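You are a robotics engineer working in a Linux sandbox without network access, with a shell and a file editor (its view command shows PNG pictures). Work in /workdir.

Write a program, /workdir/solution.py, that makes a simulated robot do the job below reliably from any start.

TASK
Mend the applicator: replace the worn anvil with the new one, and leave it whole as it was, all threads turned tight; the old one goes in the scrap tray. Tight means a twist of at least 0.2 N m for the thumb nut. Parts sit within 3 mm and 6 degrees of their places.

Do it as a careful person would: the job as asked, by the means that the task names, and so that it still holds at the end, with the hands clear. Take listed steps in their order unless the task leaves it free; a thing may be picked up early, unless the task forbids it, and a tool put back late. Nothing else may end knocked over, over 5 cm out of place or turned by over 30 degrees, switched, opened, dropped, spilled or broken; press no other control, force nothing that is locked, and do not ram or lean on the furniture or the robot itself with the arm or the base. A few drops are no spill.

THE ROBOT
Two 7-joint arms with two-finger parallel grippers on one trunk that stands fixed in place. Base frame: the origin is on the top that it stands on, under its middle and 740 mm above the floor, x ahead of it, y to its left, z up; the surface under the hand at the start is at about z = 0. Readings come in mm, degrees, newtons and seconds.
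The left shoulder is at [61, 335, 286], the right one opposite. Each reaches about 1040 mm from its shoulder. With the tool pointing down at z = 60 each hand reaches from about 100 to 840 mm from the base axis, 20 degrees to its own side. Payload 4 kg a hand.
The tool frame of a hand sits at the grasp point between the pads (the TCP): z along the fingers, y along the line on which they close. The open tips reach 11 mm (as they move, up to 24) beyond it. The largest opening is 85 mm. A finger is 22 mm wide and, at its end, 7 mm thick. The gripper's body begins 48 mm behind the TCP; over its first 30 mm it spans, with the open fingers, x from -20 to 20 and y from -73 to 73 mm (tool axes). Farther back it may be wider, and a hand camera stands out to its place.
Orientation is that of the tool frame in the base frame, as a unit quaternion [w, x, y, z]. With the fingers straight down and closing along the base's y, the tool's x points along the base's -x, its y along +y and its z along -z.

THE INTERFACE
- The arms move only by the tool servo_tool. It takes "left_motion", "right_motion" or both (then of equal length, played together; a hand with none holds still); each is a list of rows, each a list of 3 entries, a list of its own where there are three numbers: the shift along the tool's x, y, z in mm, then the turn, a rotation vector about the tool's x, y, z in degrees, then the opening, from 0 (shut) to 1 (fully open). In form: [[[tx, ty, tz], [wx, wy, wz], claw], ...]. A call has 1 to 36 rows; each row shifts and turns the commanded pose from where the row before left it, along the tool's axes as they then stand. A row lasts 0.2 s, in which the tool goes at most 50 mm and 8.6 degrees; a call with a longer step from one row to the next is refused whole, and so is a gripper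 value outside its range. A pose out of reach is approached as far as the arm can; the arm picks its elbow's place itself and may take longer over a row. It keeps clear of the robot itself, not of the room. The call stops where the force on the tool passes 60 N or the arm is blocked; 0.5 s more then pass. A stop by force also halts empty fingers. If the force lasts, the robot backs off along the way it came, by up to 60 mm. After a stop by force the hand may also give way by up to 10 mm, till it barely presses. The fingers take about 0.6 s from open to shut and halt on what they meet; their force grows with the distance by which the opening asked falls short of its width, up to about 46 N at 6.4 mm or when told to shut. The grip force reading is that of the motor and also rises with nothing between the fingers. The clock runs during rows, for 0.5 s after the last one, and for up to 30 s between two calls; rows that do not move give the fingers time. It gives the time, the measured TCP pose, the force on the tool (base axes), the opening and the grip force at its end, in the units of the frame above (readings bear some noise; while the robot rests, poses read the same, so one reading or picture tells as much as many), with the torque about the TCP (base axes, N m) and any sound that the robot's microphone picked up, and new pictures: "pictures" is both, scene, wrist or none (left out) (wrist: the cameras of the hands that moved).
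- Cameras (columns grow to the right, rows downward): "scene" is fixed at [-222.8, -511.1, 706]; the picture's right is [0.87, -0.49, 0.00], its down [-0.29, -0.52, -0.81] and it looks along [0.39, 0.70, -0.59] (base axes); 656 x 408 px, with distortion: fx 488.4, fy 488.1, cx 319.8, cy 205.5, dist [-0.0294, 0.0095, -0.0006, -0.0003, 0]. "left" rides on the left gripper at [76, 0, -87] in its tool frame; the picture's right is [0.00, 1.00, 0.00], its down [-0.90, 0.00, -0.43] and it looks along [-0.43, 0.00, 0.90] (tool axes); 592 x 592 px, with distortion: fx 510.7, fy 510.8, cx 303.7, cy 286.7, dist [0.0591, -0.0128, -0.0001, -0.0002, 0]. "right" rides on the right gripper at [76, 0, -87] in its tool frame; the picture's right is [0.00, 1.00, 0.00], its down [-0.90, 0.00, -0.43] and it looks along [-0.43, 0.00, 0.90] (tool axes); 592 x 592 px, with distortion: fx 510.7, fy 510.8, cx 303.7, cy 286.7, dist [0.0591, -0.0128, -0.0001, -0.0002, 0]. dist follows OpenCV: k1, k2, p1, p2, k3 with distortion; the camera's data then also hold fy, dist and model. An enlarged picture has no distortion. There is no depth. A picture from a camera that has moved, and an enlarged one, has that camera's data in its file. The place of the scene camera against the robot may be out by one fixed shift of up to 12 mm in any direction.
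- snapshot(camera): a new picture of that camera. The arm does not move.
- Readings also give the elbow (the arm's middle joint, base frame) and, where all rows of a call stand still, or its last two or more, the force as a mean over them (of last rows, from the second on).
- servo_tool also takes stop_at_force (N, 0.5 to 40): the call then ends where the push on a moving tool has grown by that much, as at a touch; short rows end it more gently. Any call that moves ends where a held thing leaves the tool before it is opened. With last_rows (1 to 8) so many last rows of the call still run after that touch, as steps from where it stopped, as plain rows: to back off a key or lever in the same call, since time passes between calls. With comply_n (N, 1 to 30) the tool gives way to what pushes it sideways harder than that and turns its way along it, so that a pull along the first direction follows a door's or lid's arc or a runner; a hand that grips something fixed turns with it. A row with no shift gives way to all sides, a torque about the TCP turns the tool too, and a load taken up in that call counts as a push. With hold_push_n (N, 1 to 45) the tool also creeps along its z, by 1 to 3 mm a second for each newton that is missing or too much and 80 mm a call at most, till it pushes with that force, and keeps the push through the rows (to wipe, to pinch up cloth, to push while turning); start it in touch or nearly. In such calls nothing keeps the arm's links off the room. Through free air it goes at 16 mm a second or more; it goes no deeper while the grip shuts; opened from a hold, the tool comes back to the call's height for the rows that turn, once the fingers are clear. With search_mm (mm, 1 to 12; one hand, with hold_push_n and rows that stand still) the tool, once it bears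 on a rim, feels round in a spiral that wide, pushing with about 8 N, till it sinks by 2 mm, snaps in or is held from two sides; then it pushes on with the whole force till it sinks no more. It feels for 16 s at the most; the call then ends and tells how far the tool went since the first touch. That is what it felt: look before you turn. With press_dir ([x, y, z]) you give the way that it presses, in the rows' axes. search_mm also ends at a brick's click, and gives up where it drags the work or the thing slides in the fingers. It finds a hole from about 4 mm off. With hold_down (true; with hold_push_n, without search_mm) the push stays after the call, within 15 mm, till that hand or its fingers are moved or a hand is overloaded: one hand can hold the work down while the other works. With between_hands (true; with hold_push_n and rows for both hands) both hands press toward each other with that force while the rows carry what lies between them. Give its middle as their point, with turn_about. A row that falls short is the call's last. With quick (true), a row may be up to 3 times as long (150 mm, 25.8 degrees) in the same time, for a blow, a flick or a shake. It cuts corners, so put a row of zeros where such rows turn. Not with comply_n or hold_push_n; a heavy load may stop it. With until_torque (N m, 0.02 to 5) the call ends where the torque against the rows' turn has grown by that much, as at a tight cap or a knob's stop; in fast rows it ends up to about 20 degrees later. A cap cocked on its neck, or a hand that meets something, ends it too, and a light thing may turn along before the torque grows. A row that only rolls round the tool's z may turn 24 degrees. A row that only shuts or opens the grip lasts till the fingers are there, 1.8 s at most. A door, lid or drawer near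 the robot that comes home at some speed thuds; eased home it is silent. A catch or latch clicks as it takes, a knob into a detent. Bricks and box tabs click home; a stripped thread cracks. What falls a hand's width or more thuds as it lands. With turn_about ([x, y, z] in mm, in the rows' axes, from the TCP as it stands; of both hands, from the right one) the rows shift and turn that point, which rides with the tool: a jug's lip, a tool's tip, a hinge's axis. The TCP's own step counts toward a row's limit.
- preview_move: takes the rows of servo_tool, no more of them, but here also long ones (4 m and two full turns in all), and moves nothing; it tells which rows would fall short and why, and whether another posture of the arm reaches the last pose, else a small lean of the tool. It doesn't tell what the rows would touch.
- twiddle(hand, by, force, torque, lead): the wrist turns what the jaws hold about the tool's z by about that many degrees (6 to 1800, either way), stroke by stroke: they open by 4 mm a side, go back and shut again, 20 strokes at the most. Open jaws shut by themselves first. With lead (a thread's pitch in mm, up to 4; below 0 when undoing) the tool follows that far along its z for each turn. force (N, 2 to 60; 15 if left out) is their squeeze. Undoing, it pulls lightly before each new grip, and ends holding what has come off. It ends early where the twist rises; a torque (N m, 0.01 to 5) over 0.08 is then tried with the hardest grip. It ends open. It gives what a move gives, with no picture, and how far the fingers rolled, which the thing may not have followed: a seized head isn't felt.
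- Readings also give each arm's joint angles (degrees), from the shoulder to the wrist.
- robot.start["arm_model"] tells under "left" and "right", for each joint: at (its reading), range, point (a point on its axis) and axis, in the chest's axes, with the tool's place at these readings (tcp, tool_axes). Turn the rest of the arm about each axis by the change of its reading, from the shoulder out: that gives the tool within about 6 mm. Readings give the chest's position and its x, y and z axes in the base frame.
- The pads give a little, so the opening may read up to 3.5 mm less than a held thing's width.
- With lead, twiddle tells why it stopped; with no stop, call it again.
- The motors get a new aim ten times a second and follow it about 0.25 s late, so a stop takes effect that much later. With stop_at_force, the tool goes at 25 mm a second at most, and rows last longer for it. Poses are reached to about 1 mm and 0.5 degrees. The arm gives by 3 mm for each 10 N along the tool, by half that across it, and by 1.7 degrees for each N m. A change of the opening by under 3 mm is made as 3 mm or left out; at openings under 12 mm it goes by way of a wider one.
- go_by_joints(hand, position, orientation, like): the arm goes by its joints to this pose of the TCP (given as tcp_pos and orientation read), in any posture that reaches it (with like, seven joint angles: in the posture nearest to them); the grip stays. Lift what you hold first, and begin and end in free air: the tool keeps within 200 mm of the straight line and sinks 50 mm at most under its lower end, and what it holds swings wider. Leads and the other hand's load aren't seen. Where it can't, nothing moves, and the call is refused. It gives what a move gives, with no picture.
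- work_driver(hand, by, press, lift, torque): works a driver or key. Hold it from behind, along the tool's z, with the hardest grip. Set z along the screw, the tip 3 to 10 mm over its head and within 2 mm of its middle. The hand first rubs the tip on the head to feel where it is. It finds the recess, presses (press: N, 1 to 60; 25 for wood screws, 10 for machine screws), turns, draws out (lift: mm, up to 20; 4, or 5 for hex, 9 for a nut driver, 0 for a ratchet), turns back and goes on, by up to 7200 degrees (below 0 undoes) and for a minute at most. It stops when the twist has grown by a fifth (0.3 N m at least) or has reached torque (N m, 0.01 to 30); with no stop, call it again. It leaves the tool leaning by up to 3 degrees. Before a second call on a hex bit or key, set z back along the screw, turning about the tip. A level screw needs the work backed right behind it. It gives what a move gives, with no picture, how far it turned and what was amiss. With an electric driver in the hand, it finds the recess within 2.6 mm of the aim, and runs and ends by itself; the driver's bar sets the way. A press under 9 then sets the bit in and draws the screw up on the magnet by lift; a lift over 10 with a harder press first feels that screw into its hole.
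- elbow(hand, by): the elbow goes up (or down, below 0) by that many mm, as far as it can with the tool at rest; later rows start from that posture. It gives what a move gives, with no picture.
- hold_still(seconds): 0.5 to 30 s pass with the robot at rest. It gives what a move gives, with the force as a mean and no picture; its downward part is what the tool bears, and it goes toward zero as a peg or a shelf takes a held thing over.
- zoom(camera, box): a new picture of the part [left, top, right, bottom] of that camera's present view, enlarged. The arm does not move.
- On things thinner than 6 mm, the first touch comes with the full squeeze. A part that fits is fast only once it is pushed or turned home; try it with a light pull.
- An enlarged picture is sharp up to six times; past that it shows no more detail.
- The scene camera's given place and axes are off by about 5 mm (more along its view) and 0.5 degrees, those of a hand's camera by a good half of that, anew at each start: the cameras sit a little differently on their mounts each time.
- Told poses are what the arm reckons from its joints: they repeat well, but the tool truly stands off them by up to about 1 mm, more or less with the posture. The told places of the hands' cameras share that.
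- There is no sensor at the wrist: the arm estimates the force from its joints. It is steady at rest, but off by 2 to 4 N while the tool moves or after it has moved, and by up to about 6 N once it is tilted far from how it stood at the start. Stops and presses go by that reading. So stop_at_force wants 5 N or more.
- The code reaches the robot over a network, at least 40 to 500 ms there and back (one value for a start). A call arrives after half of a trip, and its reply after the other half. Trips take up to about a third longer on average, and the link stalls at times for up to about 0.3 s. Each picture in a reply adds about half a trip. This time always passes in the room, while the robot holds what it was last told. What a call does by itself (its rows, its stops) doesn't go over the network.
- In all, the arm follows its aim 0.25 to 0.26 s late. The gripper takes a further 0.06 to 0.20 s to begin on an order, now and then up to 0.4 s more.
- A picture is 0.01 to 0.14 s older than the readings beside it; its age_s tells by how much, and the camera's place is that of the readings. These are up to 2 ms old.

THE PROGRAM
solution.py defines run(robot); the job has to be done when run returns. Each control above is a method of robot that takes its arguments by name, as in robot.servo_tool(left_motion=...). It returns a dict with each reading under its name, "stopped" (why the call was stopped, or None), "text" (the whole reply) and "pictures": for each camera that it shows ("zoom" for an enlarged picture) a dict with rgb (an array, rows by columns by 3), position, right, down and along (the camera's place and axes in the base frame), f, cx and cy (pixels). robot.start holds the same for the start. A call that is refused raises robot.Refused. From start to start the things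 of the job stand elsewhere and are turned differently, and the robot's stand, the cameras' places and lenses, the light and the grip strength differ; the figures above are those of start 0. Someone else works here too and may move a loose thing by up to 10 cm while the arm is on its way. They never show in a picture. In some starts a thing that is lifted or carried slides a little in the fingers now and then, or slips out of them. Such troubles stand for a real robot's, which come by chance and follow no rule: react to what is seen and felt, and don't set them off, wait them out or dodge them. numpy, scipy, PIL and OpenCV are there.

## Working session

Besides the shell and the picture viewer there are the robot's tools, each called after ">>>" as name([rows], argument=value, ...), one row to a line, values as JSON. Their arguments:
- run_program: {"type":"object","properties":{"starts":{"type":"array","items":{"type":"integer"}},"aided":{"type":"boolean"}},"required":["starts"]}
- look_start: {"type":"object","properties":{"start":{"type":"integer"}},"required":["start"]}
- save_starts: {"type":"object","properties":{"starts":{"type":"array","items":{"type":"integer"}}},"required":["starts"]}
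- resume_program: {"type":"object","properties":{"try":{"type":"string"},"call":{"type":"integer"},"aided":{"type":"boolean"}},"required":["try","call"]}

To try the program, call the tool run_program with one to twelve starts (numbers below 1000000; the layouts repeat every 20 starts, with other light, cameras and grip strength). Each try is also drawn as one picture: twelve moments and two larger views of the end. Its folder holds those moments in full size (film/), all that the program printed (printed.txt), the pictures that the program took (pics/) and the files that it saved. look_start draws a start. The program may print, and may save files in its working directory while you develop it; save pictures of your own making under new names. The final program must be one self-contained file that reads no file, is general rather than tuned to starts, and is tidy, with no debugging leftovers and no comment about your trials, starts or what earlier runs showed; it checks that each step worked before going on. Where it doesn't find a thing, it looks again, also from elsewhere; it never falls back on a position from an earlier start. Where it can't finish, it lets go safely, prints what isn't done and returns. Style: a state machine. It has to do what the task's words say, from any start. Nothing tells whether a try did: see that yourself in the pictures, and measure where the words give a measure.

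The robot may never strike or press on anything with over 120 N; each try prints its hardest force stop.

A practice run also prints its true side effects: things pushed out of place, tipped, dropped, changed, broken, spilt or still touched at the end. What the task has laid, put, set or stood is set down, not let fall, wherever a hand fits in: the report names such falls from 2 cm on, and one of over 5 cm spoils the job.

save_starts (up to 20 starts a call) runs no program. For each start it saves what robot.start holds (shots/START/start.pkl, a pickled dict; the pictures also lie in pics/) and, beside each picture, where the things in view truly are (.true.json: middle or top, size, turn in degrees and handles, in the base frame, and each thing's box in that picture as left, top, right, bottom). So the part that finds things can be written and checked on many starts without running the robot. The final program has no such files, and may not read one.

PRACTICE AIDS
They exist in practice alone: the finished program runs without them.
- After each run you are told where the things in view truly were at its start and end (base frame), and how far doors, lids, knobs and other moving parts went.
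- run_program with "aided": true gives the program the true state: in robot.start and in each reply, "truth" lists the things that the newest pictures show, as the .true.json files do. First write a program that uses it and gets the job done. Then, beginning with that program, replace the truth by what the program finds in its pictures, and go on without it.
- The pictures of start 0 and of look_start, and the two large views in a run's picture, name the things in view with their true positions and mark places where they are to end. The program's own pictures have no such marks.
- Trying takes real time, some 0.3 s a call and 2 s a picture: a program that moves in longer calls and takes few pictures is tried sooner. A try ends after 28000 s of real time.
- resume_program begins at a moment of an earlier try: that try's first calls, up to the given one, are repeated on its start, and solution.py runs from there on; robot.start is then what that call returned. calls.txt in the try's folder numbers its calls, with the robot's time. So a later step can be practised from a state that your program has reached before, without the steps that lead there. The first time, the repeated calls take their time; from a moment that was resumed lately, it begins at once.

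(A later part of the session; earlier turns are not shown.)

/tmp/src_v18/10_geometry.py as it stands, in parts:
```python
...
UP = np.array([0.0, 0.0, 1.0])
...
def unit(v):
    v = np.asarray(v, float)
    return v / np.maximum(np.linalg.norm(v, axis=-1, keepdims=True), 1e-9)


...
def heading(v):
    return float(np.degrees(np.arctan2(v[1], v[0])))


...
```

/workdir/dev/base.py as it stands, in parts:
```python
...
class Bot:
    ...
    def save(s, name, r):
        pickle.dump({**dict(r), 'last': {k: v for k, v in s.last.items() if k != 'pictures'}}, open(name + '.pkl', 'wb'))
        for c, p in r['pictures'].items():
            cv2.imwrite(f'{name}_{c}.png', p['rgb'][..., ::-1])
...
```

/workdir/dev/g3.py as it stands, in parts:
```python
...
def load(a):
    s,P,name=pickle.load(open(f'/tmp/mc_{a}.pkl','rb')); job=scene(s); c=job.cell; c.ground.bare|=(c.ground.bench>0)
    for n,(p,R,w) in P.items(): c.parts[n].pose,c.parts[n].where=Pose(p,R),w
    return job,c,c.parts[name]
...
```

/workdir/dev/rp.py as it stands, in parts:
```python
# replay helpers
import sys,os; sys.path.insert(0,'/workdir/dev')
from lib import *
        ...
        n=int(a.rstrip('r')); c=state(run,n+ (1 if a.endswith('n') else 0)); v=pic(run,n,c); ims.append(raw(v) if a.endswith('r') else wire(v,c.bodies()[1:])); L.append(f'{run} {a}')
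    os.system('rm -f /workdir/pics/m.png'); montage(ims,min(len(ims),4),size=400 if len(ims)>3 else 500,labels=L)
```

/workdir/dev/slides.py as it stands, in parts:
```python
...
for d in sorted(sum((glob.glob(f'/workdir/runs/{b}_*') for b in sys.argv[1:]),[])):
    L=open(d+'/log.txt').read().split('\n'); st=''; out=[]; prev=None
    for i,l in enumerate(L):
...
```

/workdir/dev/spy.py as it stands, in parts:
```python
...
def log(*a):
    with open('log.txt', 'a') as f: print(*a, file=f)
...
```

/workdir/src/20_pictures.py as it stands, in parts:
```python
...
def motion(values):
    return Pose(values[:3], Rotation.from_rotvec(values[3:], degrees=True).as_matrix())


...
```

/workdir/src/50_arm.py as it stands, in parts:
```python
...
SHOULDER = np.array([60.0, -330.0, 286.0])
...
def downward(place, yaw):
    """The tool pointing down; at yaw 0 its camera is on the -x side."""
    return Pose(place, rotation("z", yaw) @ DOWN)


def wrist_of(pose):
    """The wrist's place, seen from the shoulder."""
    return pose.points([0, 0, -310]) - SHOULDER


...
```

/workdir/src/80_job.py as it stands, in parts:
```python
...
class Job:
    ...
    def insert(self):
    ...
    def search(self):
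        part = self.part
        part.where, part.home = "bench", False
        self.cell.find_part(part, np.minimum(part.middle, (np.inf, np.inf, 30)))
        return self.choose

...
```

```bash
cd /workdir; cat > dev/w1.py <<'E'
# elbow drift against the wrist's bend in the elbow-up posture
import sys,re,glob; sys.path.insert(0,'/workdir/dev')
from rp import *
rows=[]
for d in sorted(glob.glob('/workdir/runs/02[0-9]_*')):
    st=''
    for l in open(d+'/log.txt'):
        if l.startswith('== '): st=l.split()[1]
        m=re.search(r"#(\d+) t\d+ servo\d+ [^\[]*\[([^\]]*)\] F.* j \[([^\]]*)\] e \[([^\]]*)\]",l)
        if m and st!='prepare':
            c,j,e=(np.array(m[k].split(),float) for k in (2,3,4))
            T=motion([*c[:5],0])@downward((0,0,0),c[5]); w=wrist_of(T); dd=np.linalg.norm(w)
            pitch=np.arcsin(w[2]/dd)-np.arccos(np.clip((314.3**2+dd**2-420.8**2)/(2*314.3*dd),-1,1))
            out=unit(w*[1,1,0]); n=out*np.sin(pitch)-UP*np.cos(pitch); ac=np.cross(UP,out)
            rows.append((int(d.split('start')[1]),int(m[1]),T.R[:,2]@n,T.R[:,2]@ac,(e-SHOULDER)@ac,dd,heading(w),j[0],j[4],j[5],*e))
R=np.array(rows); np.save('/tmp/w1.npy',R)
import matplotlib; matplotlib.use('Agg'); import matplotlib.pyplot as P
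f,a=P.subplots(1,2,figsize=(14,6)); s=a[0].scatter(R[:,3],R[:,2],c=R[:,4],cmap='jet',s=9,vmin=-150,vmax=150); f.colorbar(s); a[0].set_xlabel('side'); a[0].set_ylabel('inplane')
s=a[1].scatter(R[:,10],R[:,11],c=R[:,2],cmap='jet',s=9); f.colorbar(s); f.savefig('/workdir/pics/m.png',dpi=80)
E
python dev/w1.py; grep -h "leant\|blocked" runs/02*/log.txt | cut -c1-250 | tail; grep -l "leant" runs/0[12]*/log.txt
```

```text
     TEXT right hand out of reach, approached as far as the arm can: row 2 (row 2: the arm would meet the robot's body; short by 4.0 mm and 0.0 degrees) | the right forearm leant on something, up to 7 N
     TEXT right hand out of reach, approached as far as the arm can: row 1 (row 1: the arm would meet the robot's body; short by 5.0 mm and 0.0 degrees) | the right forearm leant on something, up to 7 N
     TEXT right hand out of reach, approached as far as the arm can: row 1 | the right forearm leant on something, up to 6 N
     TEXT right hand out of reach, approached as far as the arm can: row 1 (row 1: the arm would meet the robot's body; short by 5.0 mm and 0.0 degrees) | the right forearm leant on something, up to 5 N
     TEXT right hand out of reach, approached as far as the arm can: row 1 | the right forearm leant on something, up to 5 N
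     TEXT right hand out of reach, approached as far as the arm can: row 1 (row 1: the arm would meet the robot's body; short by 5.0 mm and 0.0 degrees) | the right forearm leant on something, up to 5 N
     TEXT right hand out of reach, approached as far as the arm can: row 1 | the right forearm leant on something, up to 5 N
     TEXT right hand out of reach, approached as far as the arm can: row 1 (row 1: the arm would meet the robot's body; short by 5.0 mm and 0.0 degrees) | the right forearm leant on something, up to 5 N
     TEXT the right forearm leant on something, up to 14 N
     TEXT right hand out of reach, approached as far as the arm can: row 1 | the right forearm leant on something, up to 13 N
runs/016_start45/log.txt
runs/022_start69/log.txt
runs/023_start81/log.txt
runs/023_start83/log.txt
runs/023_start84/log.txt
runs/023_start99/log.txtTraceback (most recent call last):
  File "/workdir/dev/w1.py", line 17, in <module>
    import matplotlib; matplotlib.use('Agg'); import matplotlib.pyplot as P
    ^^^^^^^^^^^^^^^^^
ModuleNotFoundError: No module named 'matplotlib'
```

```bash
cd /workdir; grep -n -B1 "leant" runs/016_start45/log.txt runs/022_start69/log.txt runs/023_start81/log.txt runs/023_start83/log.txt runs/023_start99/log.txt | sed -E 's/ +/ /g' | cut -c1-220 | head -24
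python - <<'E'
import numpy as np,cv2
R=np.load('/tmp/w1.npy'); print(len(R))
im=np.full((620,1240,3),255,np.uint8)
col=lambda v: tuple(int(x) for x in cv2.applyColorMap(np.uint8([[np.clip(v,0,1)*255]]),cv2.COLORMAP_JET)[0,0])
for k in np.arange(-1,1.01,.2):
    cv2.line(im,(int(310+k*300),0),(int(310+k*300),620),(220,220,220)); cv2.line(im,(0,int(450-k*400)),(620,int(450-k*400)),(220,220,220) if abs(k)>.01 else (0,0,0))
for k in range(-200,600,100):
    cv2.line(im,(int(800+k*.8),0),(int(800+k*.8),620),(220,220,220) if k else (0,0,0))
for k in range(-600,200,100):
    cv2.line(im,(620,int(100-k*.8)),(1240,int(100-k*.8)),(220,220,220) if k else (0,0,0))
for r in R[np.argsort(np.abs(R[:,4]))]:
    cv2.circle(im,(int(310+r[3]*300),int(450-r[2]*400)),3,col(r[4]/300+.5),-1)
    cv2.circle(im,(int(800+r[10]*.8),int(100-r[11]*.8)),3,col(r[2]),-1)
cv2.imwrite('pics/m.png',im)
E
```

```text
runs/016_start45/log.txt-201- #165 t186 servo14 [ 214.1 -335.4 185.7 0. -0.1 -143.3] F [ 1. -2.2 -1.8] Tz -0.13 w 85.0 0.1 j [ 55 -20 42 143 16 53 12] e [ -12 -447 684] stopped in row 10 (right hand): the arm was blocked
runs/016_start45/log.txt:202: TEXT the right upper arm leant on something, up to 55 N | hardest press of base, trunk or arm so far: 52 N | stops so far: 1
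--
runs/016_start45/log.txt-606- #378 t477 servo16 [ 106.6 -194.6 291. -0.4 0. -71.6] F [ 0.4 -2.2 -1.3] Tz -0.12 w 85.0 0.0 j [ 57 -23 -8 126 -3 77 45] e [ -25 -469 674] stopped in row 13 (right hand): the arm was blocked 
runs/016_start45/log.txt:607: TEXT the right upper arm leant on something, up to 42 N | hardest press of base, trunk or arm so far: 52 N | stops so far: 2
--
runs/022_start69/log.txt-163- #105 t218 servo20 [ 352.3 -143.9 117.4 25.7 -5.4 -192.8] F [-0.4 1.8 -4.2] Tz 0.00 w 18.0 49.1 j [-29 30 -53 135 3 12 -33] e [ 237 -436 653] stopped in row 17 (right hand): the arm was block
runs/022_start69/log.txt:164: TEXT the right upper arm leant on something, up to 78 N | hardest press of base, trunk or arm so far: 58 N | stops so far: 1
--
runs/022_start69/log.txt-168- #106 t219 servo1 [ 350.9 -143.5 118.4 25.7 -5.4 -192.7] F [-2.9 2. -7.6] Tz -0.10 w 18.0 49.1 j [-29 30 -53 135 3 12 -33] e [ 236 -436 653] 
runs/022_start69/log.txt:169: TEXT the right upper arm leant on something, up to 43 N | hardest press of base, trunk or arm so far: 58 N | stops so far: 1
runs/022_start69/log.txt-170- #107 t221 servo3 {'stop_at_force': 15} [ 349.3 -142.3 123.8 25.7 -5.4 -192.1] F [-1.2 3.3 -5.3] Tz -0.05 w 18.0 48.9 j [-30 29 -54 135 3 13 -33] e [ 229 -436 656] stopped in row 3 (right han
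runs/022_start69/log.txt:171: TEXT the right upper arm leant on something, up to 41 N | hardest press of base, trunk or arm so far: 58 N | stops so far: 2
--
runs/022_start69/log.txt-175- #108 t222 servo1 [ 348.9 -141.7 123.7 25.7 -5.4 -191.9] F [-2.3 1.1 -4.6] Tz -0.06 w 18.0 48.8 j [-30 29 -54 135 3 13 -33] e [ 230 -436 656] 
runs/022_start69/log.txt:176: TEXT the right upper arm leant on something, up to 34 N | hardest press of base, trunk or arm so far: 58 N | stops so far: 2
runs/022_start69/log.txt-177- #109 t223 servo2 {'stop_at_force': 15} [ 345.1 -138.1 127. 26. -5. -191.2] F [-0.5 1.6 -2.6] Tz -0.03 w 18.0 48.6 j [-30 29 -56 135 3 14 -33] e [ 227 -436 657] stopped in row 2 (right hand):
runs/022_start69/log.txt:178: TEXT the right upper arm leant on something, up to 57 N | hardest press of base, trunk or arm so far: 58 N | stops so far: 3
--
runs/022_start69/log.txt-182- #110 t224 servo1 [ 345. -138.7 126.3 26. -4.8 -191.3] F [-0.1 2.6 -5.2] Tz -0.12 w 18.0 49.1 j [-30 29 -55 135 3 14 -33] e [ 228 -436 657] 
runs/022_start69/log.txt:183: TEXT the right upper arm leant on something, up to 9 N | hardest press of base, trunk or arm so far: 58 N | stops so far: 3
runs/022_start69/log.txt-184- #111 t226 servo1 {'stop_at_force': 15} [ 343.9 -136.6 130.9 26.1 -4.4 -191.1] F [-1.2 2.4 -6.9] Tz -0.02 w 18.0 48.7 j [-31 28 -56 134 2 15 -33] e [ 224 -437 658] 
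runs/022_start69/log.txt:185: TEXT the right upper arm leant on something, up to 36 N | hardest press of base, trunk or arm so far: 58 N | stops so far: 3
--
9970
```

View /workdir/pics/m.png

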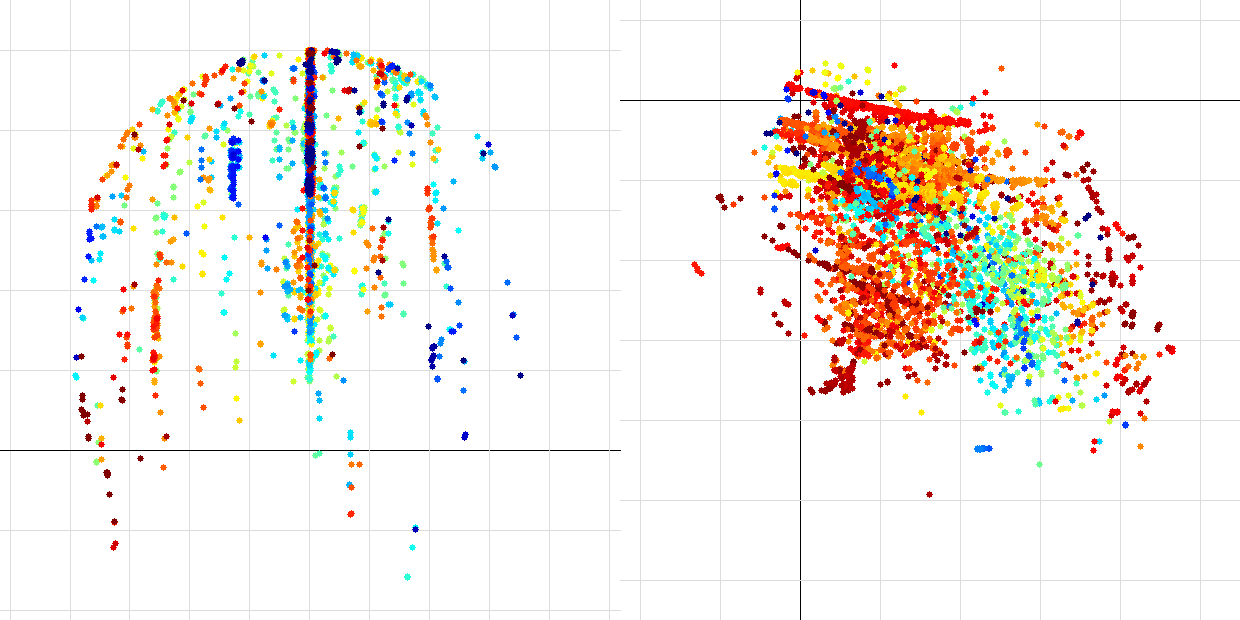

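```bash
cd /workdir; for r in 81 83 99; do echo "-- $r: $(grep -c leant runs/023_start$r/log.txt)"; grep -m1 -B7 "leant" runs/023_start$r/log.txt | grep -v "fit\|agree\|TRUE" | sed -E 's/ +/ /g' | cut -c1-200; done
python - <<'E'
import numpy as np
np.set_printoptions(suppress=True,precision=2,linewidth=200)
R=np.load('/tmp/w1.npy')
B=R[R[:,10]<-20]; seen=set()
for r in B:
    k=(r[0],r[1]//30)
    if k not in seen: seen.add(k); print(r)
E
```

```text
-- 81: 2
== choose ram -> bench (call 1392, real 5575)
== plan ram -> bench (call 1392, real 5575)
== approach ram -> bench (call 1394, real 5576)
 #1396 t2718 servo7 [ 406.9 -178.8 100.8 15.8 26.9 -29.6] F [-1.1 -0.1 0.8] Tz -0.03 w 85.2 0.1 j [-18 51 -44 95 10 66 124] e [ 367 -438 553] 
 TEXT the right upper arm leant on something, up to 53 N | hardest press of base, trunk or arm so far: 52 N
-- 83: 2
 #948 preview right hand would fall short: row 5, 6 (row 5: the arm would meet the robot's body; short by 50.0 mm and 0.0 degrees; another posture of the arm reaches the last pose)
 #949 preview right hand would fall short: row 6, 7 (row 6: the arm would meet the robot's body; short by 54.0 mm and 0.0 degrees; another posture of the arm reaches the last pose)
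 #950 preview right hand would fall short: row 6, 7 (row 6: the arm would meet the robot's body; short by 95.0 mm and 0.0 degrees; another posture of the arm reaches the last pose)
 #951 preview right hand would fall short: row 5, 6 (row 5: the arm would meet the robot's body; short by 50.0 mm and 0.0 degrees; another posture of the arm reaches the last pose)
 #952 preview right hand would fall short: row 6, 7 (row 6: the arm would meet the robot's body; short by 54.0 mm and 0.0 degrees; another posture of the arm reaches the last pose)
 #953 preview right hand would fall short: row 6, 7 (row 6: the arm would meet the robot's body; short by 33.0 mm and 0.0 degrees; another posture of the arm reaches the last pose)
 #955 t2876 servo36 [ 254.9 -199.3 307.2 -0.8 -0.5 -127. ] F [ 0. -0.3 0.3] Tz -0.02 w 85.1 0.1 j [ -54 28 -119 114 25 82 -19] e [ 162 -493 660] stopped in row 18 (right hand): the arm was blocked (up
 TEXT the right upper arm leant on something, up to 49 N | hardest press of base, trunk or arm so far: 49 N | stops so far: 1
-- 99: 2
 #369 t491 servo10 {'stop_at_force': 15} [ 569.8 -132.9 59.7 -43.6 11.3 -105. ] F [-1.2 2. -1.1] Tz 0.02 w 25.6 41.5 j [-138 -77 -147 37 1 101 50] e [351 -40 378] 
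 #370 zoom [202, 272, 424, 493]
== carry near nut -> bench (call 370, real 1119)
 #373 t498 servo29 [ 556.7 -210.2 55.3 -44.8 -0.2 -269.8] F [-1.7 1.2 -0.7] Tz 0.26 w 25.6 42.1 j [-119 -80 -107 70 -29 77 -94] e [252 39 350] 
 TEXT the right forearm leant on something, up to 14 N
[ 46.    87.     0.65  -0.   112.96 445.55  82.33 110.   -33.    47.   -21.   -85.   619.  ]
[ 46.   596.     0.83  -0.   112.03 555.97  83.83 107.   -32.    62.   -21.   -37.   576.  ]
[ 46.   664.     0.85   0.   119.74 561.05  83.63 108.   -34.    66.   -28.   -39.   577.  ]
[ 46.   711.     0.86  -0.   121.5  561.75  83.88 109.   -34.    66.   -31.   -39.   576.  ]
[ 46.   758.     0.85  -0.   122.56 559.81  83.85 109.   -34.    66.   -32.   -40.   577.  ]
[ 46.   805.     0.86   0.   119.34 562.8   83.71 108.   -34.    67.   -28.   -39.   577.  ]
[ 46.   852.     0.86  -0.   118.77 561.3   83.81 108.   -33.    66.   -28.   -40.   578.  ]
[ 46.   899.     0.85  -0.   121.76 560.86  83.81 109.   -34.    66.   -31.   -40.   577.  ]
[ 46.   946.     0.85  -0.   120.84 560.79  83.79 109.   -34.    66.   -30.   -40.   577.  ]
[ 46.   993.     0.86  -0.   118.9  561.98  83.96 108.   -33.    66.   -29.   -41.   578.  ]
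[  47.     85.      0.64    0.     88.71  441.79   88.82  112.    -27.     44.    -24.   -101.    629.  ]
[  47.     91.      0.64    0.     87.09  441.44   88.72  111.    -27.     44.    -22.   -102.    630.  ]
[ 53.    86.     0.64  -0.   113.54 444.21  82.19 110.   -33.    47.   -21.   -85.   619.  ]
[ 53.   521.     0.65   0.   113.83 445.5   82.12 110.   -33.    47.   -21.   -85.   618.  ]
[ 57.   284.     0.68  -0.35  69.35 492.46  96.61 113.     7.    46.   -39.   -78.   608.  ]
[  63.    174.      0.99    0.    129.05  561.01   80.47  126.    -25.     89.    -44.   -170.    661.  ]
[ 78.   204.     0.41  -0.58 139.43 327.21  79.72 109.    21.    28.   -30.   -45.   582.  ]
[  81.    308.      0.2    -0.37   82.85  387.56   92.66  117.     20.     14.    -32.   -135.    647.  ]
[  81.    429.      0.63   -0.52   66.14  453.85   96.    114.     24.     48.    -29.   -116.    637.  ]
[  83.    135.      0.92    0.01   35.95  562.38  102.66  113.    -11.     68.    -24.   -120.    641.  ]
[  83.    827.      0.92   -0.     36.38  558.72  102.91  114.    -10.     67.    -25.   -122.    642.  ]
[  83.    857.      0.86    0.    215.41  385.91   76.84  -36.    -33.     73.   -132.   -205.    639.  ]
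[  83.    871.      0.87    0.     32.08  495.61  107.94  -67.     -5.     61.    -21.   -184.    672.  ]
[  83.    906.      0.99    0.    192.9   558.29   80.57  -55.    -38.     97.   -101.   -122.    614.  ]
[  83.    931.      0.99    0.    105.32  616.43   97.63  -61.    -25.     89.    -74.   -123.    627.  ]
[  83.    989.      0.87   -0.     39.52  496.5   107.67  -65.     -7.     61.    -28.   -184.    671.  ]
[  83.   1012.      0.99    0.     26.2   600.4   108.45  -69.     -4.     82.    -25.   -158.    661.  ]
[  83.   1031.      0.99    0.01  192.97  560.18   80.34  -55.    -39.     98.   -100.   -120.    614.  ]
[  83.   1086.      0.85    0.01  210.08  383.18   76.9   -35.    -32.     72.   -128.   -211.    643.  ]
[  83.   1124.      0.99    0.     21.82  599.9   109.2   -70.     -3.     82.    -23.   -158.    661.  ]
[  83.   1146.      0.99    0.    193.53  558.24   80.68  -55.    -38.     97.   -102.   -122.    614.  ]
[  83.   1201.      0.85    0.    208.91  383.35   77.47  -34.    -32.     72.   -128.   -213.    644.  ]
[  83.   1239.      0.99    0.     22.46  600.46  108.72  -70.     -3.     82.    -22.   -158.    661.  ]
[  83.   1261.      0.99   -0.    183.33  558.22   80.81  -55.    -35.     95.    -94.   -134.    625.  ]
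[  83.   1316.      0.86    0.    203.39  384.72   77.28  -34.    -31.     71.   -123.   -217.    648.  ]
[  83.   1330.      0.87   -0.     35.22  493.93  107.95  -66.     -6.     61.    -24.   -185.    672.  ]
[  83.   1353.      0.99    0.     24.98  601.32  108.43  -70.     -4.     82.    -24.   -157.    660.  ]
[ 84.   415.    -0.11  -0.67 164.31 297.4   74.34 107.   -59.   -11.   -26.   -28.   566.  ]
[  84.   3268.     -0.06   -0.68  162.66  296.32   76.25  110.    -72.    -11.    -37.    -42.    577.  ]
[  84.   3270.     -0.06   -0.68  166.16  295.64   76.56  111.    -72.    -10.    -42.    -42.    576.  ]
[  84.   3542.     -0.06   -0.68  165.96  296.59   76.6   111.    -72.    -10.    -42.    -42.    576.  ]
[  84.   3814.     -0.06   -0.68  165.32  296.25   76.74  111.    -72.    -10.    -42.    -42.    576.  ]
[  84.   4086.     -0.06   -0.68  165.32  296.25   76.74  111.    -72.    -10.    -42.    -42.    576.  ]
[ 86.   569.     0.8    0.   113.32 550.5   83.77 106.   -33.    60.   -21.   -28.   568.  ]
[ 86.   577.     0.8    0.   113.66 550.59  83.7  106.   -34.    60.   -21.   -28.   567.  ]
[ 86.   601.     0.79  -0.   114.19 549.29  83.83 106.   -34.    59.   -22.   -26.   565.  ]
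[ 86.   631.     0.79  -0.   115.8  549.07  83.91 107.   -35.    60.   -24.   -26.   564.  ]
[  88.    346.      0.99    0.    119.46  561.11   80.35  125.    -23.     88.    -35.   -176.    666.  ]
[ 90.   136.     0.4   -0.62 114.6  294.55  87.74 112.    38.    31.   -44.   -59.   591.  ]
[  99.    180.      0.96   -0.    110.82  431.51   53.38  -39.    -14.     76.    -32.   -268.    692.  ]
[  99.    489.      0.8    -0.33   68.14  548.38   99.78  -68.      6.     57.    -45.   -122.    637.  ]
[ 99.   584.     0.77  -0.26  88.02 546.21  88.58 -78.    -6.    53.   -21.   -45.   585.  ]
[ 99.   614.     0.67   0.    80.39 456.12  91.12 -74.   -22.    45.   -25.   -96.   625.  ]
```

```bash
cd /workdir; cat > dev/w2.py <<'E'
# joint 1 against the bearing of the wrist
import sys,re,glob; sys.path.insert(0,'/workdir/dev')
from rp import *
for d in sorted(sum((glob.glob(f'/workdir/runs/{b}_*') for b in sys.argv[1:]),[])):
    st=''; R=[]
    for l in open(d+'/log.txt'):
        if l.startswith('== '): st=l.split()[1]
        m=re.search(r"#(\d+) t\d+ servo\d+ [^\[]*\[([^\]]*)\] F.* j \[([^\]]*)\] e \[([^\]]*)\]",l)
        if m and st!='prepare':
            c,j,e=(np.array(m[k].split(),float) for k in (2,3,4))
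            T=motion([*c[:5],0])@downward((0,0,0),c[5]); w=wrist_of(T); dd=np.linalg.norm(w)
            j2=90-np.degrees(np.arcsin(w[2]/dd)+np.arccos(np.clip((420.8**2+dd**2-314.3**2)/(2*420.8*dd),-1,1)))
            R.append((int(m[1]),j2,j[0],j[0]-heading(w),j[1],e[0],st))
    A=np.array([r[:6] for r in R]); k=A[:,1].argmin(); k2=A[:,2].argmin(); k3=np.abs(A[:,3]).argmax()
    print(d.split('/')[-1],'nominal j2 min %.0f @%d %s'%(A[k,1],A[k,0],R[k][6]),'| j1 min %.0f @%d %s'%(A[k2,2],A[k2,0],R[k2][6]),'| j1-bearing %.0f @%d'%(A[k3,3],A[k3,0]),'j2 min',A[:,4].min(),'ex',A[:,5].min())
E
python dev/w2.py 020 021 022 023
```

```text
020_start40 nominal j2 min -2 @38 survey | j1 min -11 @321 lift | j1-bearing -45 @84 j2 min -2.0 ex 1.0
020_start42 nominal j2 min -3 @38 survey | j1 min 2 @205 release | j1-bearing -30 @56 j2 min -3.0 ex 12.0
020_start43 nominal j2 min 5 @53 survey | j1 min -2 @119 set_down | j1-bearing -50 @325 j2 min 5.0 ex 12.0
020_start45 nominal j2 min -2 @38 survey | j1 min -2 @297 approach | j1-bearing -29 @508 j2 min -3.0 ex 42.0
020_start46 nominal j2 min -4 @38 survey | j1 min 14 @280 take | j1-bearing 38 @41 j2 min -4.0 ex -32.0
020_start47 nominal j2 min 4 @53 survey | j1 min 11 @254 release | j1-bearing -33 @600 j2 min 5.0 ex -24.0
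020_start50 nominal j2 min 11 @41 survey | j1 min 5 @227 release | j1-bearing 33 @41 j2 min 12.0 ex 10.0
020_start53 nominal j2 min 11 @41 survey | j1 min 2 @209 release | j1-bearing 37 @41 j2 min 12.0 ex -21.0
020_start54 nominal j2 min -3 @38 survey | j1 min 8 @338 take | j1-bearing 31 @594 j2 min -3.0 ex 9.0
020_start56 nominal j2 min -1 @41 survey | j1 min 3 @189 release | j1-bearing 33 @44 j2 min -2.0 ex 39.0
020_start57 nominal j2 min 10 @74 survey | j1 min -7 @228 release | j1-bearing -33 @274 j2 min 11.0 ex -39.0
020_start59 nominal j2 min -3 @38 survey | j1 min -2 @638 approach | j1-bearing -33 @693 j2 min -3.0 ex 46.0
021_start42 nominal j2 min 49 @435  | j1 min 86 @394  | j1-bearing 20 @424 j2 min 50.0 ex 9.0
022_start60 nominal j2 min -3 @38 survey | j1 min 2 @139 approach | j1-bearing 36 @265 j2 min -3.0 ex -6.0
022_start61 nominal j2 min -3 @38 survey | j1 min -6 @123 carry | j1-bearing 41 @133 j2 min -3.0 ex -17.0
022_start62 nominal j2 min -2 @38 survey | j1 min 12 @257 search | j1-bearing -31 @340 j2 min -2.0 ex 23.0
022_start63 nominal j2 min -4 @38 survey | j1 min 54 @41 survey | j1-bearing 46 @174 j2 min -4.0 ex -44.0
022_start64 nominal j2 min -3 @38 survey | j1 min 53 @77 search | j1-bearing 46 @89 j2 min -3.0 ex 62.0
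022_start66 nominal j2 min 7 @159 search | j1 min -26 @178 approach | j1-bearing -51 @71 j2 min 8.0 ex 43.0
022_start68 nominal j2 min -2 @38 survey | j1 min -16 @210 lift | j1-bearing 30 @72 j2 min -2.0 ex 50.0
022_start69 nominal j2 min -3 @38 survey | j1 min -31 @111 recover | j1-bearing -44 @114 j2 min -3.0 ex 59.0
022_start71 nominal j2 min -1 @38 survey | j1 min 11 @224 set_down | j1-bearing -36 @196 j2 min -2.0 ex 9.0
022_start73 nominal j2 min -4 @38 survey | j1 min 27 @171 search | j1-bearing 35 @195 j2 min -4.0 ex 26.0
022_start76 nominal j2 min -1 @38 survey | j1 min 6 @241 release | j1-bearing -37 @180 j2 min -1.0 ex 52.0
022_start78 nominal j2 min -2 @38 survey | j1 min 3 @129 approach | j1-bearing 29 @204 j2 min -2.0 ex -30.0
023_start80 nominal j2 min -3 @38 survey | j1 min 34 @155 set_down | j1-bearing -32 @126 j2 min -2.0 ex 43.0
023_start81 nominal j2 min -3 @38 survey | j1 min -18 @1396 approach | j1-bearing -53 @866 j2 min -3.0 ex -32.0
023_start83 nominal j2 min -9 @955 search | j1 min -131 @1139 search | j1-bearing -179 @1124 j2 min -43.0 ex -132.0
023_start84 nominal j2 min -3 @38 survey | j1 min -16 @139 approach | j1-bearing 41 @407 j2 min -3.0 ex -42.0
023_start86 nominal j2 min -4 @309 search | j1 min -16 @395 lift | j1-bearing 42 @402 j2 min -4.0 ex -25.0
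023_start87 nominal j2 min 3 @217 recover | j1 min 24 @121 set_down | j1-bearing 26 @73 j2 min 3.0 ex -12.0
023_start88 nominal j2 min -4 @494 search | j1 min 27 @109 search | j1-bearing 62 @313 j2 min -5.0 ex -35.0
023_start90 nominal j2 min -3 @535 search | j1 min -15 @173 carry | j1-bearing 47 @541 j2 min -4.0 ex -44.0
023_start91 nominal j2 min -1 @38 survey | j1 min 1 @114 approach | j1-bearing -38 @234 j2 min -2.0 ex -3.0
023_start93 nominal j2 min 10 @41 survey | j1 min 56 @11 survey | j1-bearing 37 @41 j2 min 12.0 ex 38.0
023_start97 nominal j2 min 3 @77 search | j1 min 19 @136 search | j1-bearing -37 @132 j2 min 3.0 ex 41.0
023_start99 nominal j2 min -4 @517 search | j1 min -172 @792 approach | j1-bearing -177 @376 j2 min -80.0 ex -83.0
```

```bash
cd /workdir; python - <<'E'
import re,numpy as np
for r in (83,99):
    L=[l for l in open(f'runs/023_start{r}/log.txt') if ' j [' in l or l.startswith('==')]
    for i,l in enumerate(L):
        m=re.search(r' j \[([^\]]*)\]',l)
        if m and i>8 and abs(float(m[1].split()[2]))>75:
            for x in L[i-6:i+3]: print(re.sub(r' F \[.* j ',' j ',re.sub(' +',' ',x.strip()))[:170])
            break
    print()
E
grep -n -B12 "leant" runs/023_start81/log.txt | grep " j \[" | sed -E 's/ +/ /g; s/ F \[.* j / j /' | cut -c1-170;  grep -n -A6 "leant" runs/023_start81/log.txt | grep " j \[" | sed -E 's/ +/ /g; s/ F \[.* j / j /' | cut -c1-170
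```

```text
#38 t53 servo8 [ 156.3 -76.7 295.2 -0.2 -0.1 -111.1] j [ 84 -4 14 113 1 71 -2] e [ 63 -359 706]
#41 t58 servo18 [ 299.6 -217.4 245.3 5.7 19.3 -196. ] j [ 52 14 48 111 -17 80 -14] e [ 130 -251 693]
#44 t62 servo14 [ 199.2 170. 338.8 -0.2 0.1 -175.1] j [ 91 31 31 62 -15 91 -58] e [ 64 -113 646]
#47 t66 servo11 [ -93.4 102.3 285.2 0.1 0.1 -120.3] j [118 22 13 84 -5 75 -45] e [ -8 -190 677]
#50 t72 servo12 [-188.6 103.4 285.4 -0.1 0.2 -60.4] j [ 87 43 -68 73 39 88 -30] e [ 86 -51 600]
#51 t73 elbow0 {'by': 300} [-188.6 103.4 285.5 -0.1 0.2 -60.4] j [ 87 43 -68 73 39 88 -30] e [ 86 -51 600]
#54 t87 servo18 [-127.2 76.9 191.4 -8.5 12.4 34.7] j [ 65 65 -94 92 53 85 56] e [232 9 467]
#55 t90 elbow0 {'by': 300} [-127.4 76.5 191.5 -8.3 12.3 34.6] j [ 92 30 -20 93 -5 62 108] e [ 60 -121 651]
#58 t97 servo19 [-147.5 120.3 185.8 0. 0.3 -65.3] j [ 91 37 -39 86 25 65 -20] e [ 61 -78 623]

#177 t328 servo1 [ 255.6 -199.9 155.3 -0.1 -0.1 -54. ] j [-23 12 -64 134 17 42 73] e [ 132 -371 698]
#178 t331 servo10 {'stop_at_force': 15} [ 255.5 -199.5 200.3 -0.1 -0.1 -53.9] j [-38 0 -70 129 0 51 94] e [ 51 -335 707]
== search near nut -> bench (call 178, real 744)
#180 t334 servo8 [ 225.6 -108.1 305.6 -0.3 0.1 -71.3] j [-39 -14 -74 108 -14 76 78] e [ -32 -268 692]
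#181 t335 elbow0 {'by': 300} [ 225.5 -108.1 305.5 -0.3 -0.1 -71.3] j [-34 -10 -74 108 -10 75 72] e [ -14 -292 698]
#182 t336 servo1 [ 225.5 -108.1 305.5 -0.3 -0.1 -71.3] j [-34 -11 -74 108 -10 75 72] e [ -14 -292 698]
#185 t340 servo8 [ 186.2 -125.6 159.3 -18.9 -6.1 -71.6] j [ -57 -35 -104 122 -19 60 73] e [ -83 -131 628]
#186 t342 elbow0 {'by': 300} [ 186.5 -125.6 159. -18.9 -6.1 -71.6] j [ -83 -19 -145 123 4 56 44] e [ 27 -194 683]
#189 t347 servo19 [ 313.3 -210.9 286.6 0. -0.6 -171.1] j [ -90 2 -114 111 2 69 -16] e [ 46 -339 707]

2364- #1390 t2712 servo1 [ 374.7 -140.5 33.2 -2.7 -4.6 -30.2] j [ 22 36 -18 123 39 25 78] e [ 291 -244 627] 
2365- #1391 t2714 servo4 [ 371.1 -138.6 78.4 -2.6 -4.5 -30.2] j [ 17 30 -25 122 33 33 83] e [ 263 -274 650] 
2375- #1396 t2718 servo7 [ 406.9 -178.8 100.8 15.8 26.9 -29.6] j [-18 51 -44 95 10 66 124] e [ 367 -438 553] 
2380- #1397 t2720 elbow0 {'by': 300} [ 405.3 -181.5 94.9 16.5 27.9 -30.2] j [ 2 43 -8 96 -16 67 150] e [ 349 -325 592] 
2380- #1397 t2720 elbow0 {'by': 300} [ 405.3 -181.5 94.9 16.5 27.9 -30.2] j [ 2 43 -8 96 -16 67 150] e [ 349 -325 592] 
2382- #1398 t2723 servo9 {'stop_at_force': 15} [ 426.4 -194. 133.3 16.5 27.8 -30.3] j [ 0 42 -8 90 -14 75 149] e [ 338 -334 602] 
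2384- #1399 t2724 servo2 {'stop_at_force': 15} [ 427.3 -190.7 139. 15.9 26.9 -29.7] j [ 1 40 -9 90 -14 75 148] e [ 332 -330 606] 
```

```bash
cd /workdir; ls runs/023_start81/film | head -20; python - <<'E'
import cv2,glob
f=sorted(glob.glob('runs/023_start81/film/*'))
im=cv2.imread('runs/023_start81/film.png'); print(im.shape)
h,w=im.shape[:2]; cv2.imwrite('pics/m.png',cv2.resize(im[h*55//100:],None,fx=1200/w,fy=1200/w,interpolation=cv2.INTER_AREA))
E
```

```text
00_0s.png
01_51s.png
02_131s.png
03_246s.png
04_406s.png
05_636s.png
06_1006s.png
07_1241s.png
08_1527s.png
09_1880s.png
10_2434s.png
11_2923s.png
(1000, 1280, 3)
```

View /workdir/pics/m.png

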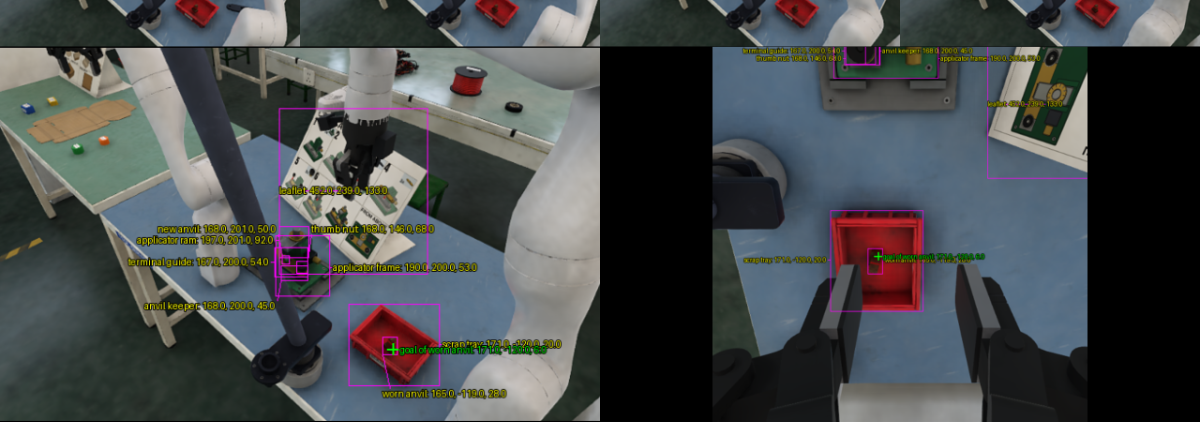

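```bash
cd /workdir; cp -r src /tmp/src_v19; cat dev/ed.py dev/g2.py dev/p5.py; cat /tmp/t3.py; for r in 80 87 97 99 83 86 88 90 93 91; do echo "$r: $(grep '^!! SETBACK' -A1 runs/023_start$r/log.txt | grep -v '^--' | tail -8 | head -2 | tr '\n' ' ' | cut -c1-150)"; done
```

```text
def sub(f, old, new, end=None):
    f='/workdir/src/'+[n for n in __import__('os').listdir('/workdir/src') if n.startswith(f)][0]
    s=open(f).read()
    if end: old=s[s.index(old):s.index(end, s.index(old))]
    assert s.count(old)==1,(f,old[:50],s.count(old))
    open(f,'w').write(s.replace(old,new))
"""why do pinches fail: python g2.py run [call]"""
import sys; sys.path.insert(0,'/workdir/dev')
from rp import *
def why(c,part,n=10):
    kind=part.kind; names={id(v):k for k,v in G.items() if isinstance(v,Shape)}; bodies=c.bodies(part); rows=[]
    for pose in part.alike(part.pose):
        for g in kind.pinches:
            t=pose@g
            if lean_of(t)>62: continue
            path=[t@Pose(HOVER.p*s) for s in (0,.33,.67,1)]; path+= [path[-1].raised(r) for r in (25,50)]
            pts=np.vstack([p.points(hand_points(getattr(g,'opening',None) or kind.opening)) for p in path])
            d={names.get(id(b.shape),'trunk'):round(min(s.moved(b.pose).distance(pts).min() for s in b.shape.solids),1) for b in bodies}; d['bench']=round(pts[:,2].min()+4,1)
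            rows.append((min(d.values())-10*(not in_easy_reach(t)),np.round(coordinates(t)).astype(int), in_easy_reach(t), {k:float(v) for k,v in d.items() if v<4}))
    for r in sorted(rows,key=lambda r:-r[0])[:n]: print('  ',*r[1:])
if __name__=='__main__':
  for run in sys.argv[1:]:
    c=state(run,9999); part=c.parts[c.d['part']]; print(run,c.d['state'],part.name,pstr(part.pose)); why(c,part,6)
"""Monte Carlo of the planner's recovery from drops: python p5.py seed layouts..."""
import sys; sys.path.insert(0,'/workdir/dev')
import p1, time, copy, os, pickle
from p1 import *
def step(job):
    c=job.cell; job.plan(); p=job.part; c.awaited.discard(p); tool=p.pose@p.grasp; c.held,c.hold,p.where=p,p.grasp.inverse(),'hand'; job.arm.aim=tool@HOVER if p.pose.p[2]<27 else tool.raised(50)
    rests=p.kind.rests if job.destination=='bench' else p.kind.rests[:1]
    goal=next(filter(None,(c.place_for(p,p.grasp,job.destination,r,s) for r in rests for s in (4,0))),None); assert goal,'no place'
    r=c.route(goal.raised(40)@p.grasp); assert r,'route'
    path=glide([job.arm.aim]+r,20); k=[i for i,r in enumerate(p.kind.rests) if angle_between(r.R[2],goal.R[2])<3 or job.destination=="seat"][0]
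    if k and p.kind.shape in (KEEPER,GUIDE): goal=Pose(goal.p*[1,1,0],rotation('z',heading(goal.R[:,1])-90))
    p.pose,p.where,c.held=goal,job.destination,None; p.home=p.where=='seat'; job.arm.aim=r[-1].raised(10)
    return path,f'{p.name[:4]}>{job.destination[0]}{k}({lean_of(tool):.0f},{lean_of(r[-1]):.0f})'
def snap(job): return {n:(p.pose,p.where,p.home,p.grasp) for n,p in job.cell.parts.items()}
def back(job,S):
    for n,v in S.items(): p=job.cell.parts[n]; p.pose,p.where,p.home,p.grasp=v
    job.cell.held=None; job.cell.awaited&={job.cell.parts['new anvil']}; job.moves=0
if __name__=='__main__':
  rng=np.random.default_rng(int(sys.argv[1])); tot=bad=0
  for s in map(int,sys.argv[2:]):
    job=scene(s); c=job.cell; c.ground.bare|=(c.ground.bench>0); c.plan(c.parts['new anvil'],'seat') and c.awaited.add(c.parts['new anvil'])
    while job.choose()!=job.finish:
        p=job.part; path,_=step(job); S=snap(job); aim=job.arm.aim; dest=p.where
        for k in range(2 if p.name=='ram' or 'anvil' in p.name else 1):
            for _ in range(200):
                rests=p.kind.rests[:1] if p.shape in (KEEPER,GUIDE) else p.kind.rests; ri=rng.integers(len(rests))
                P=(Pose(R=rotation('z',rng.uniform(0,360)))@rests[ri]); at=path[rng.integers(len(path))].p[:2]+rng.normal(size=2)*40; P=P.shifted([*(at-P.points(p.shape.middle)[:2]),0])
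                t=c.tray.pose.inverse().points(P.points(p.shape.outline))
                if np.all(np.abs(t[:,:2])<(46,61)): P=P.raised(6); break
                if min(q.distance(P.points(p.shape.outline)).min() for q in Room(c.bodies(p)).solids)>0.5 and c.ground.bench[cells_of(P.p)]: break
            p.pose,p.where,p.home=P,'bench',False; out=[]; t0=time.time(); tot+=1
            if p.name=='worn anvil' and P.p[2]-rests[ri].p[2]>5: back(job,S); continue
            try:
                for n in range(7):
                    job.choose()
                    if job.part is not p:
                        if p.stands() and not c.plan(p,'seat' if p.name!='worn anvil' else 'tray'): out.append('LATER?')
                        break
                    out.append(step(job)[1])
                    if p.where!='bench': break
                else: assert 0,'loop'
            except (Setback,AssertionError) as e:
                out.append('FAIL '+str(e)); bad+=1; pickle.dump((s,snap(job) and {n:(q.pose.p,q.pose.R,q.where) for n,q in c.parts.items()},p.name),open(f'/tmp/mc_{s}_{tot}.pkl','wb'))
            if len(out)>4 or time.time()-t0>25 or out and out[-1][:4] in('FAIL','LATE') or p.name=='ram' and os.environ.get('V'): print(s,tot,p.name,dest,'rest',ri,P.points(p.shape.middle).round(),' '.join(out),'%.0fs'%(time.time()-t0),flush=True)
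            back(job,S); job.arm.aim=aim
  print('bad',bad,'of',tot)
import sys,time; sys.path.insert(0,'/workdir/dev')
from rp import *
_fit=G['fit']
def fit(views,b,o,sp,axes=Pose()):
    s=_fit(views,b,o,sp,axes); print('      %.2f'%s,'B' if sp==ON_BENCH else 'F' if sp==FALLEN else 'S',pstr(b.pose)); return s
G['fit']=fit
def ex(run,st,pics,name,near,guess=False):
    c=state(run,st); c.held=None; V=[pic(run,n,c) for n in pics]; c.views_round=lambda *a:iter(V); t0=time.time()
    if name=='tray': b=c.tray; ok=c.examine(b,np.array(near,float),[Pose()],180)
    else:
        b=c.parts[name]; k=b.kind; seat=c.frame.pose@b.seat; ok=c.examine(b,np.array(near,float),k.rests,k.period,k.tilts(),[seat,seat.raised(7)] if guess else [])
    print(run,name,ok,pstr(b.pose),'%.1fs'%(time.time()-t0))
if __name__=='__main__':
    ex('016_start45',56,[52],'new anvil',(12,250,25))
    ex('016_start45',56,[42,45],'tray',(175,-115,20))
    ex('016_start55',170,[170,173,176],'far nut',(168,204,69),True)
    c=state('016_start43',266); c.held=None; c.tray.pose=Pose(c.tray.middle*[1,1,0],rotation('z',heading(c.tray.pose.R[:,0]))); p=c.parts['worn anvil']
    for n in (265,268,271,274):
        print(n,[(round(o,2),P.points(p.shape.middle).round().tolist()) for o,P,_ in candidates([pic('016_start43',n,c)],p.shape,p.kind.rests,180,c.bodies(p),c.ground)[:4]])
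80: == recover far nut -> bench (call 215, real 1230) !! SETBACK plan no grasp of the far nut has room 
87: == recover guide -> bench (call 244, real 1387) !! SETBACK plan no grasp of the guide has room 
97: == recover near nut -> bench (call 127, real 631) !! SETBACK plan no grasp of the near nut has room 
99: == recover far nut -> seat (call 893, real 3193) !! SETBACK plan no grasp of the far nut has room 
83: == recover ram -> bench (call 968, real 5843) !! SETBACK search the ram is not to be found 
86: == recover ram -> seat (call 789, real 3434) !! SETBACK plan no grasp of the ram has room 
88: == recover ram -> bench (call 555, real 3166) !! SETBACK plan no grasp of the ram has room 
90: == recover new anvil -> seat (call 344, real 1604) !! SETBACK search the new anvil is not to be found 
93: == recover ram -> bench (call 73, real 245) !! SETBACK search the ram is not to be found 
91: == recover new anvil -> seat (call 392, real 1850) !! SETBACK carry the hand cannot bring the keeper to the bench 
```

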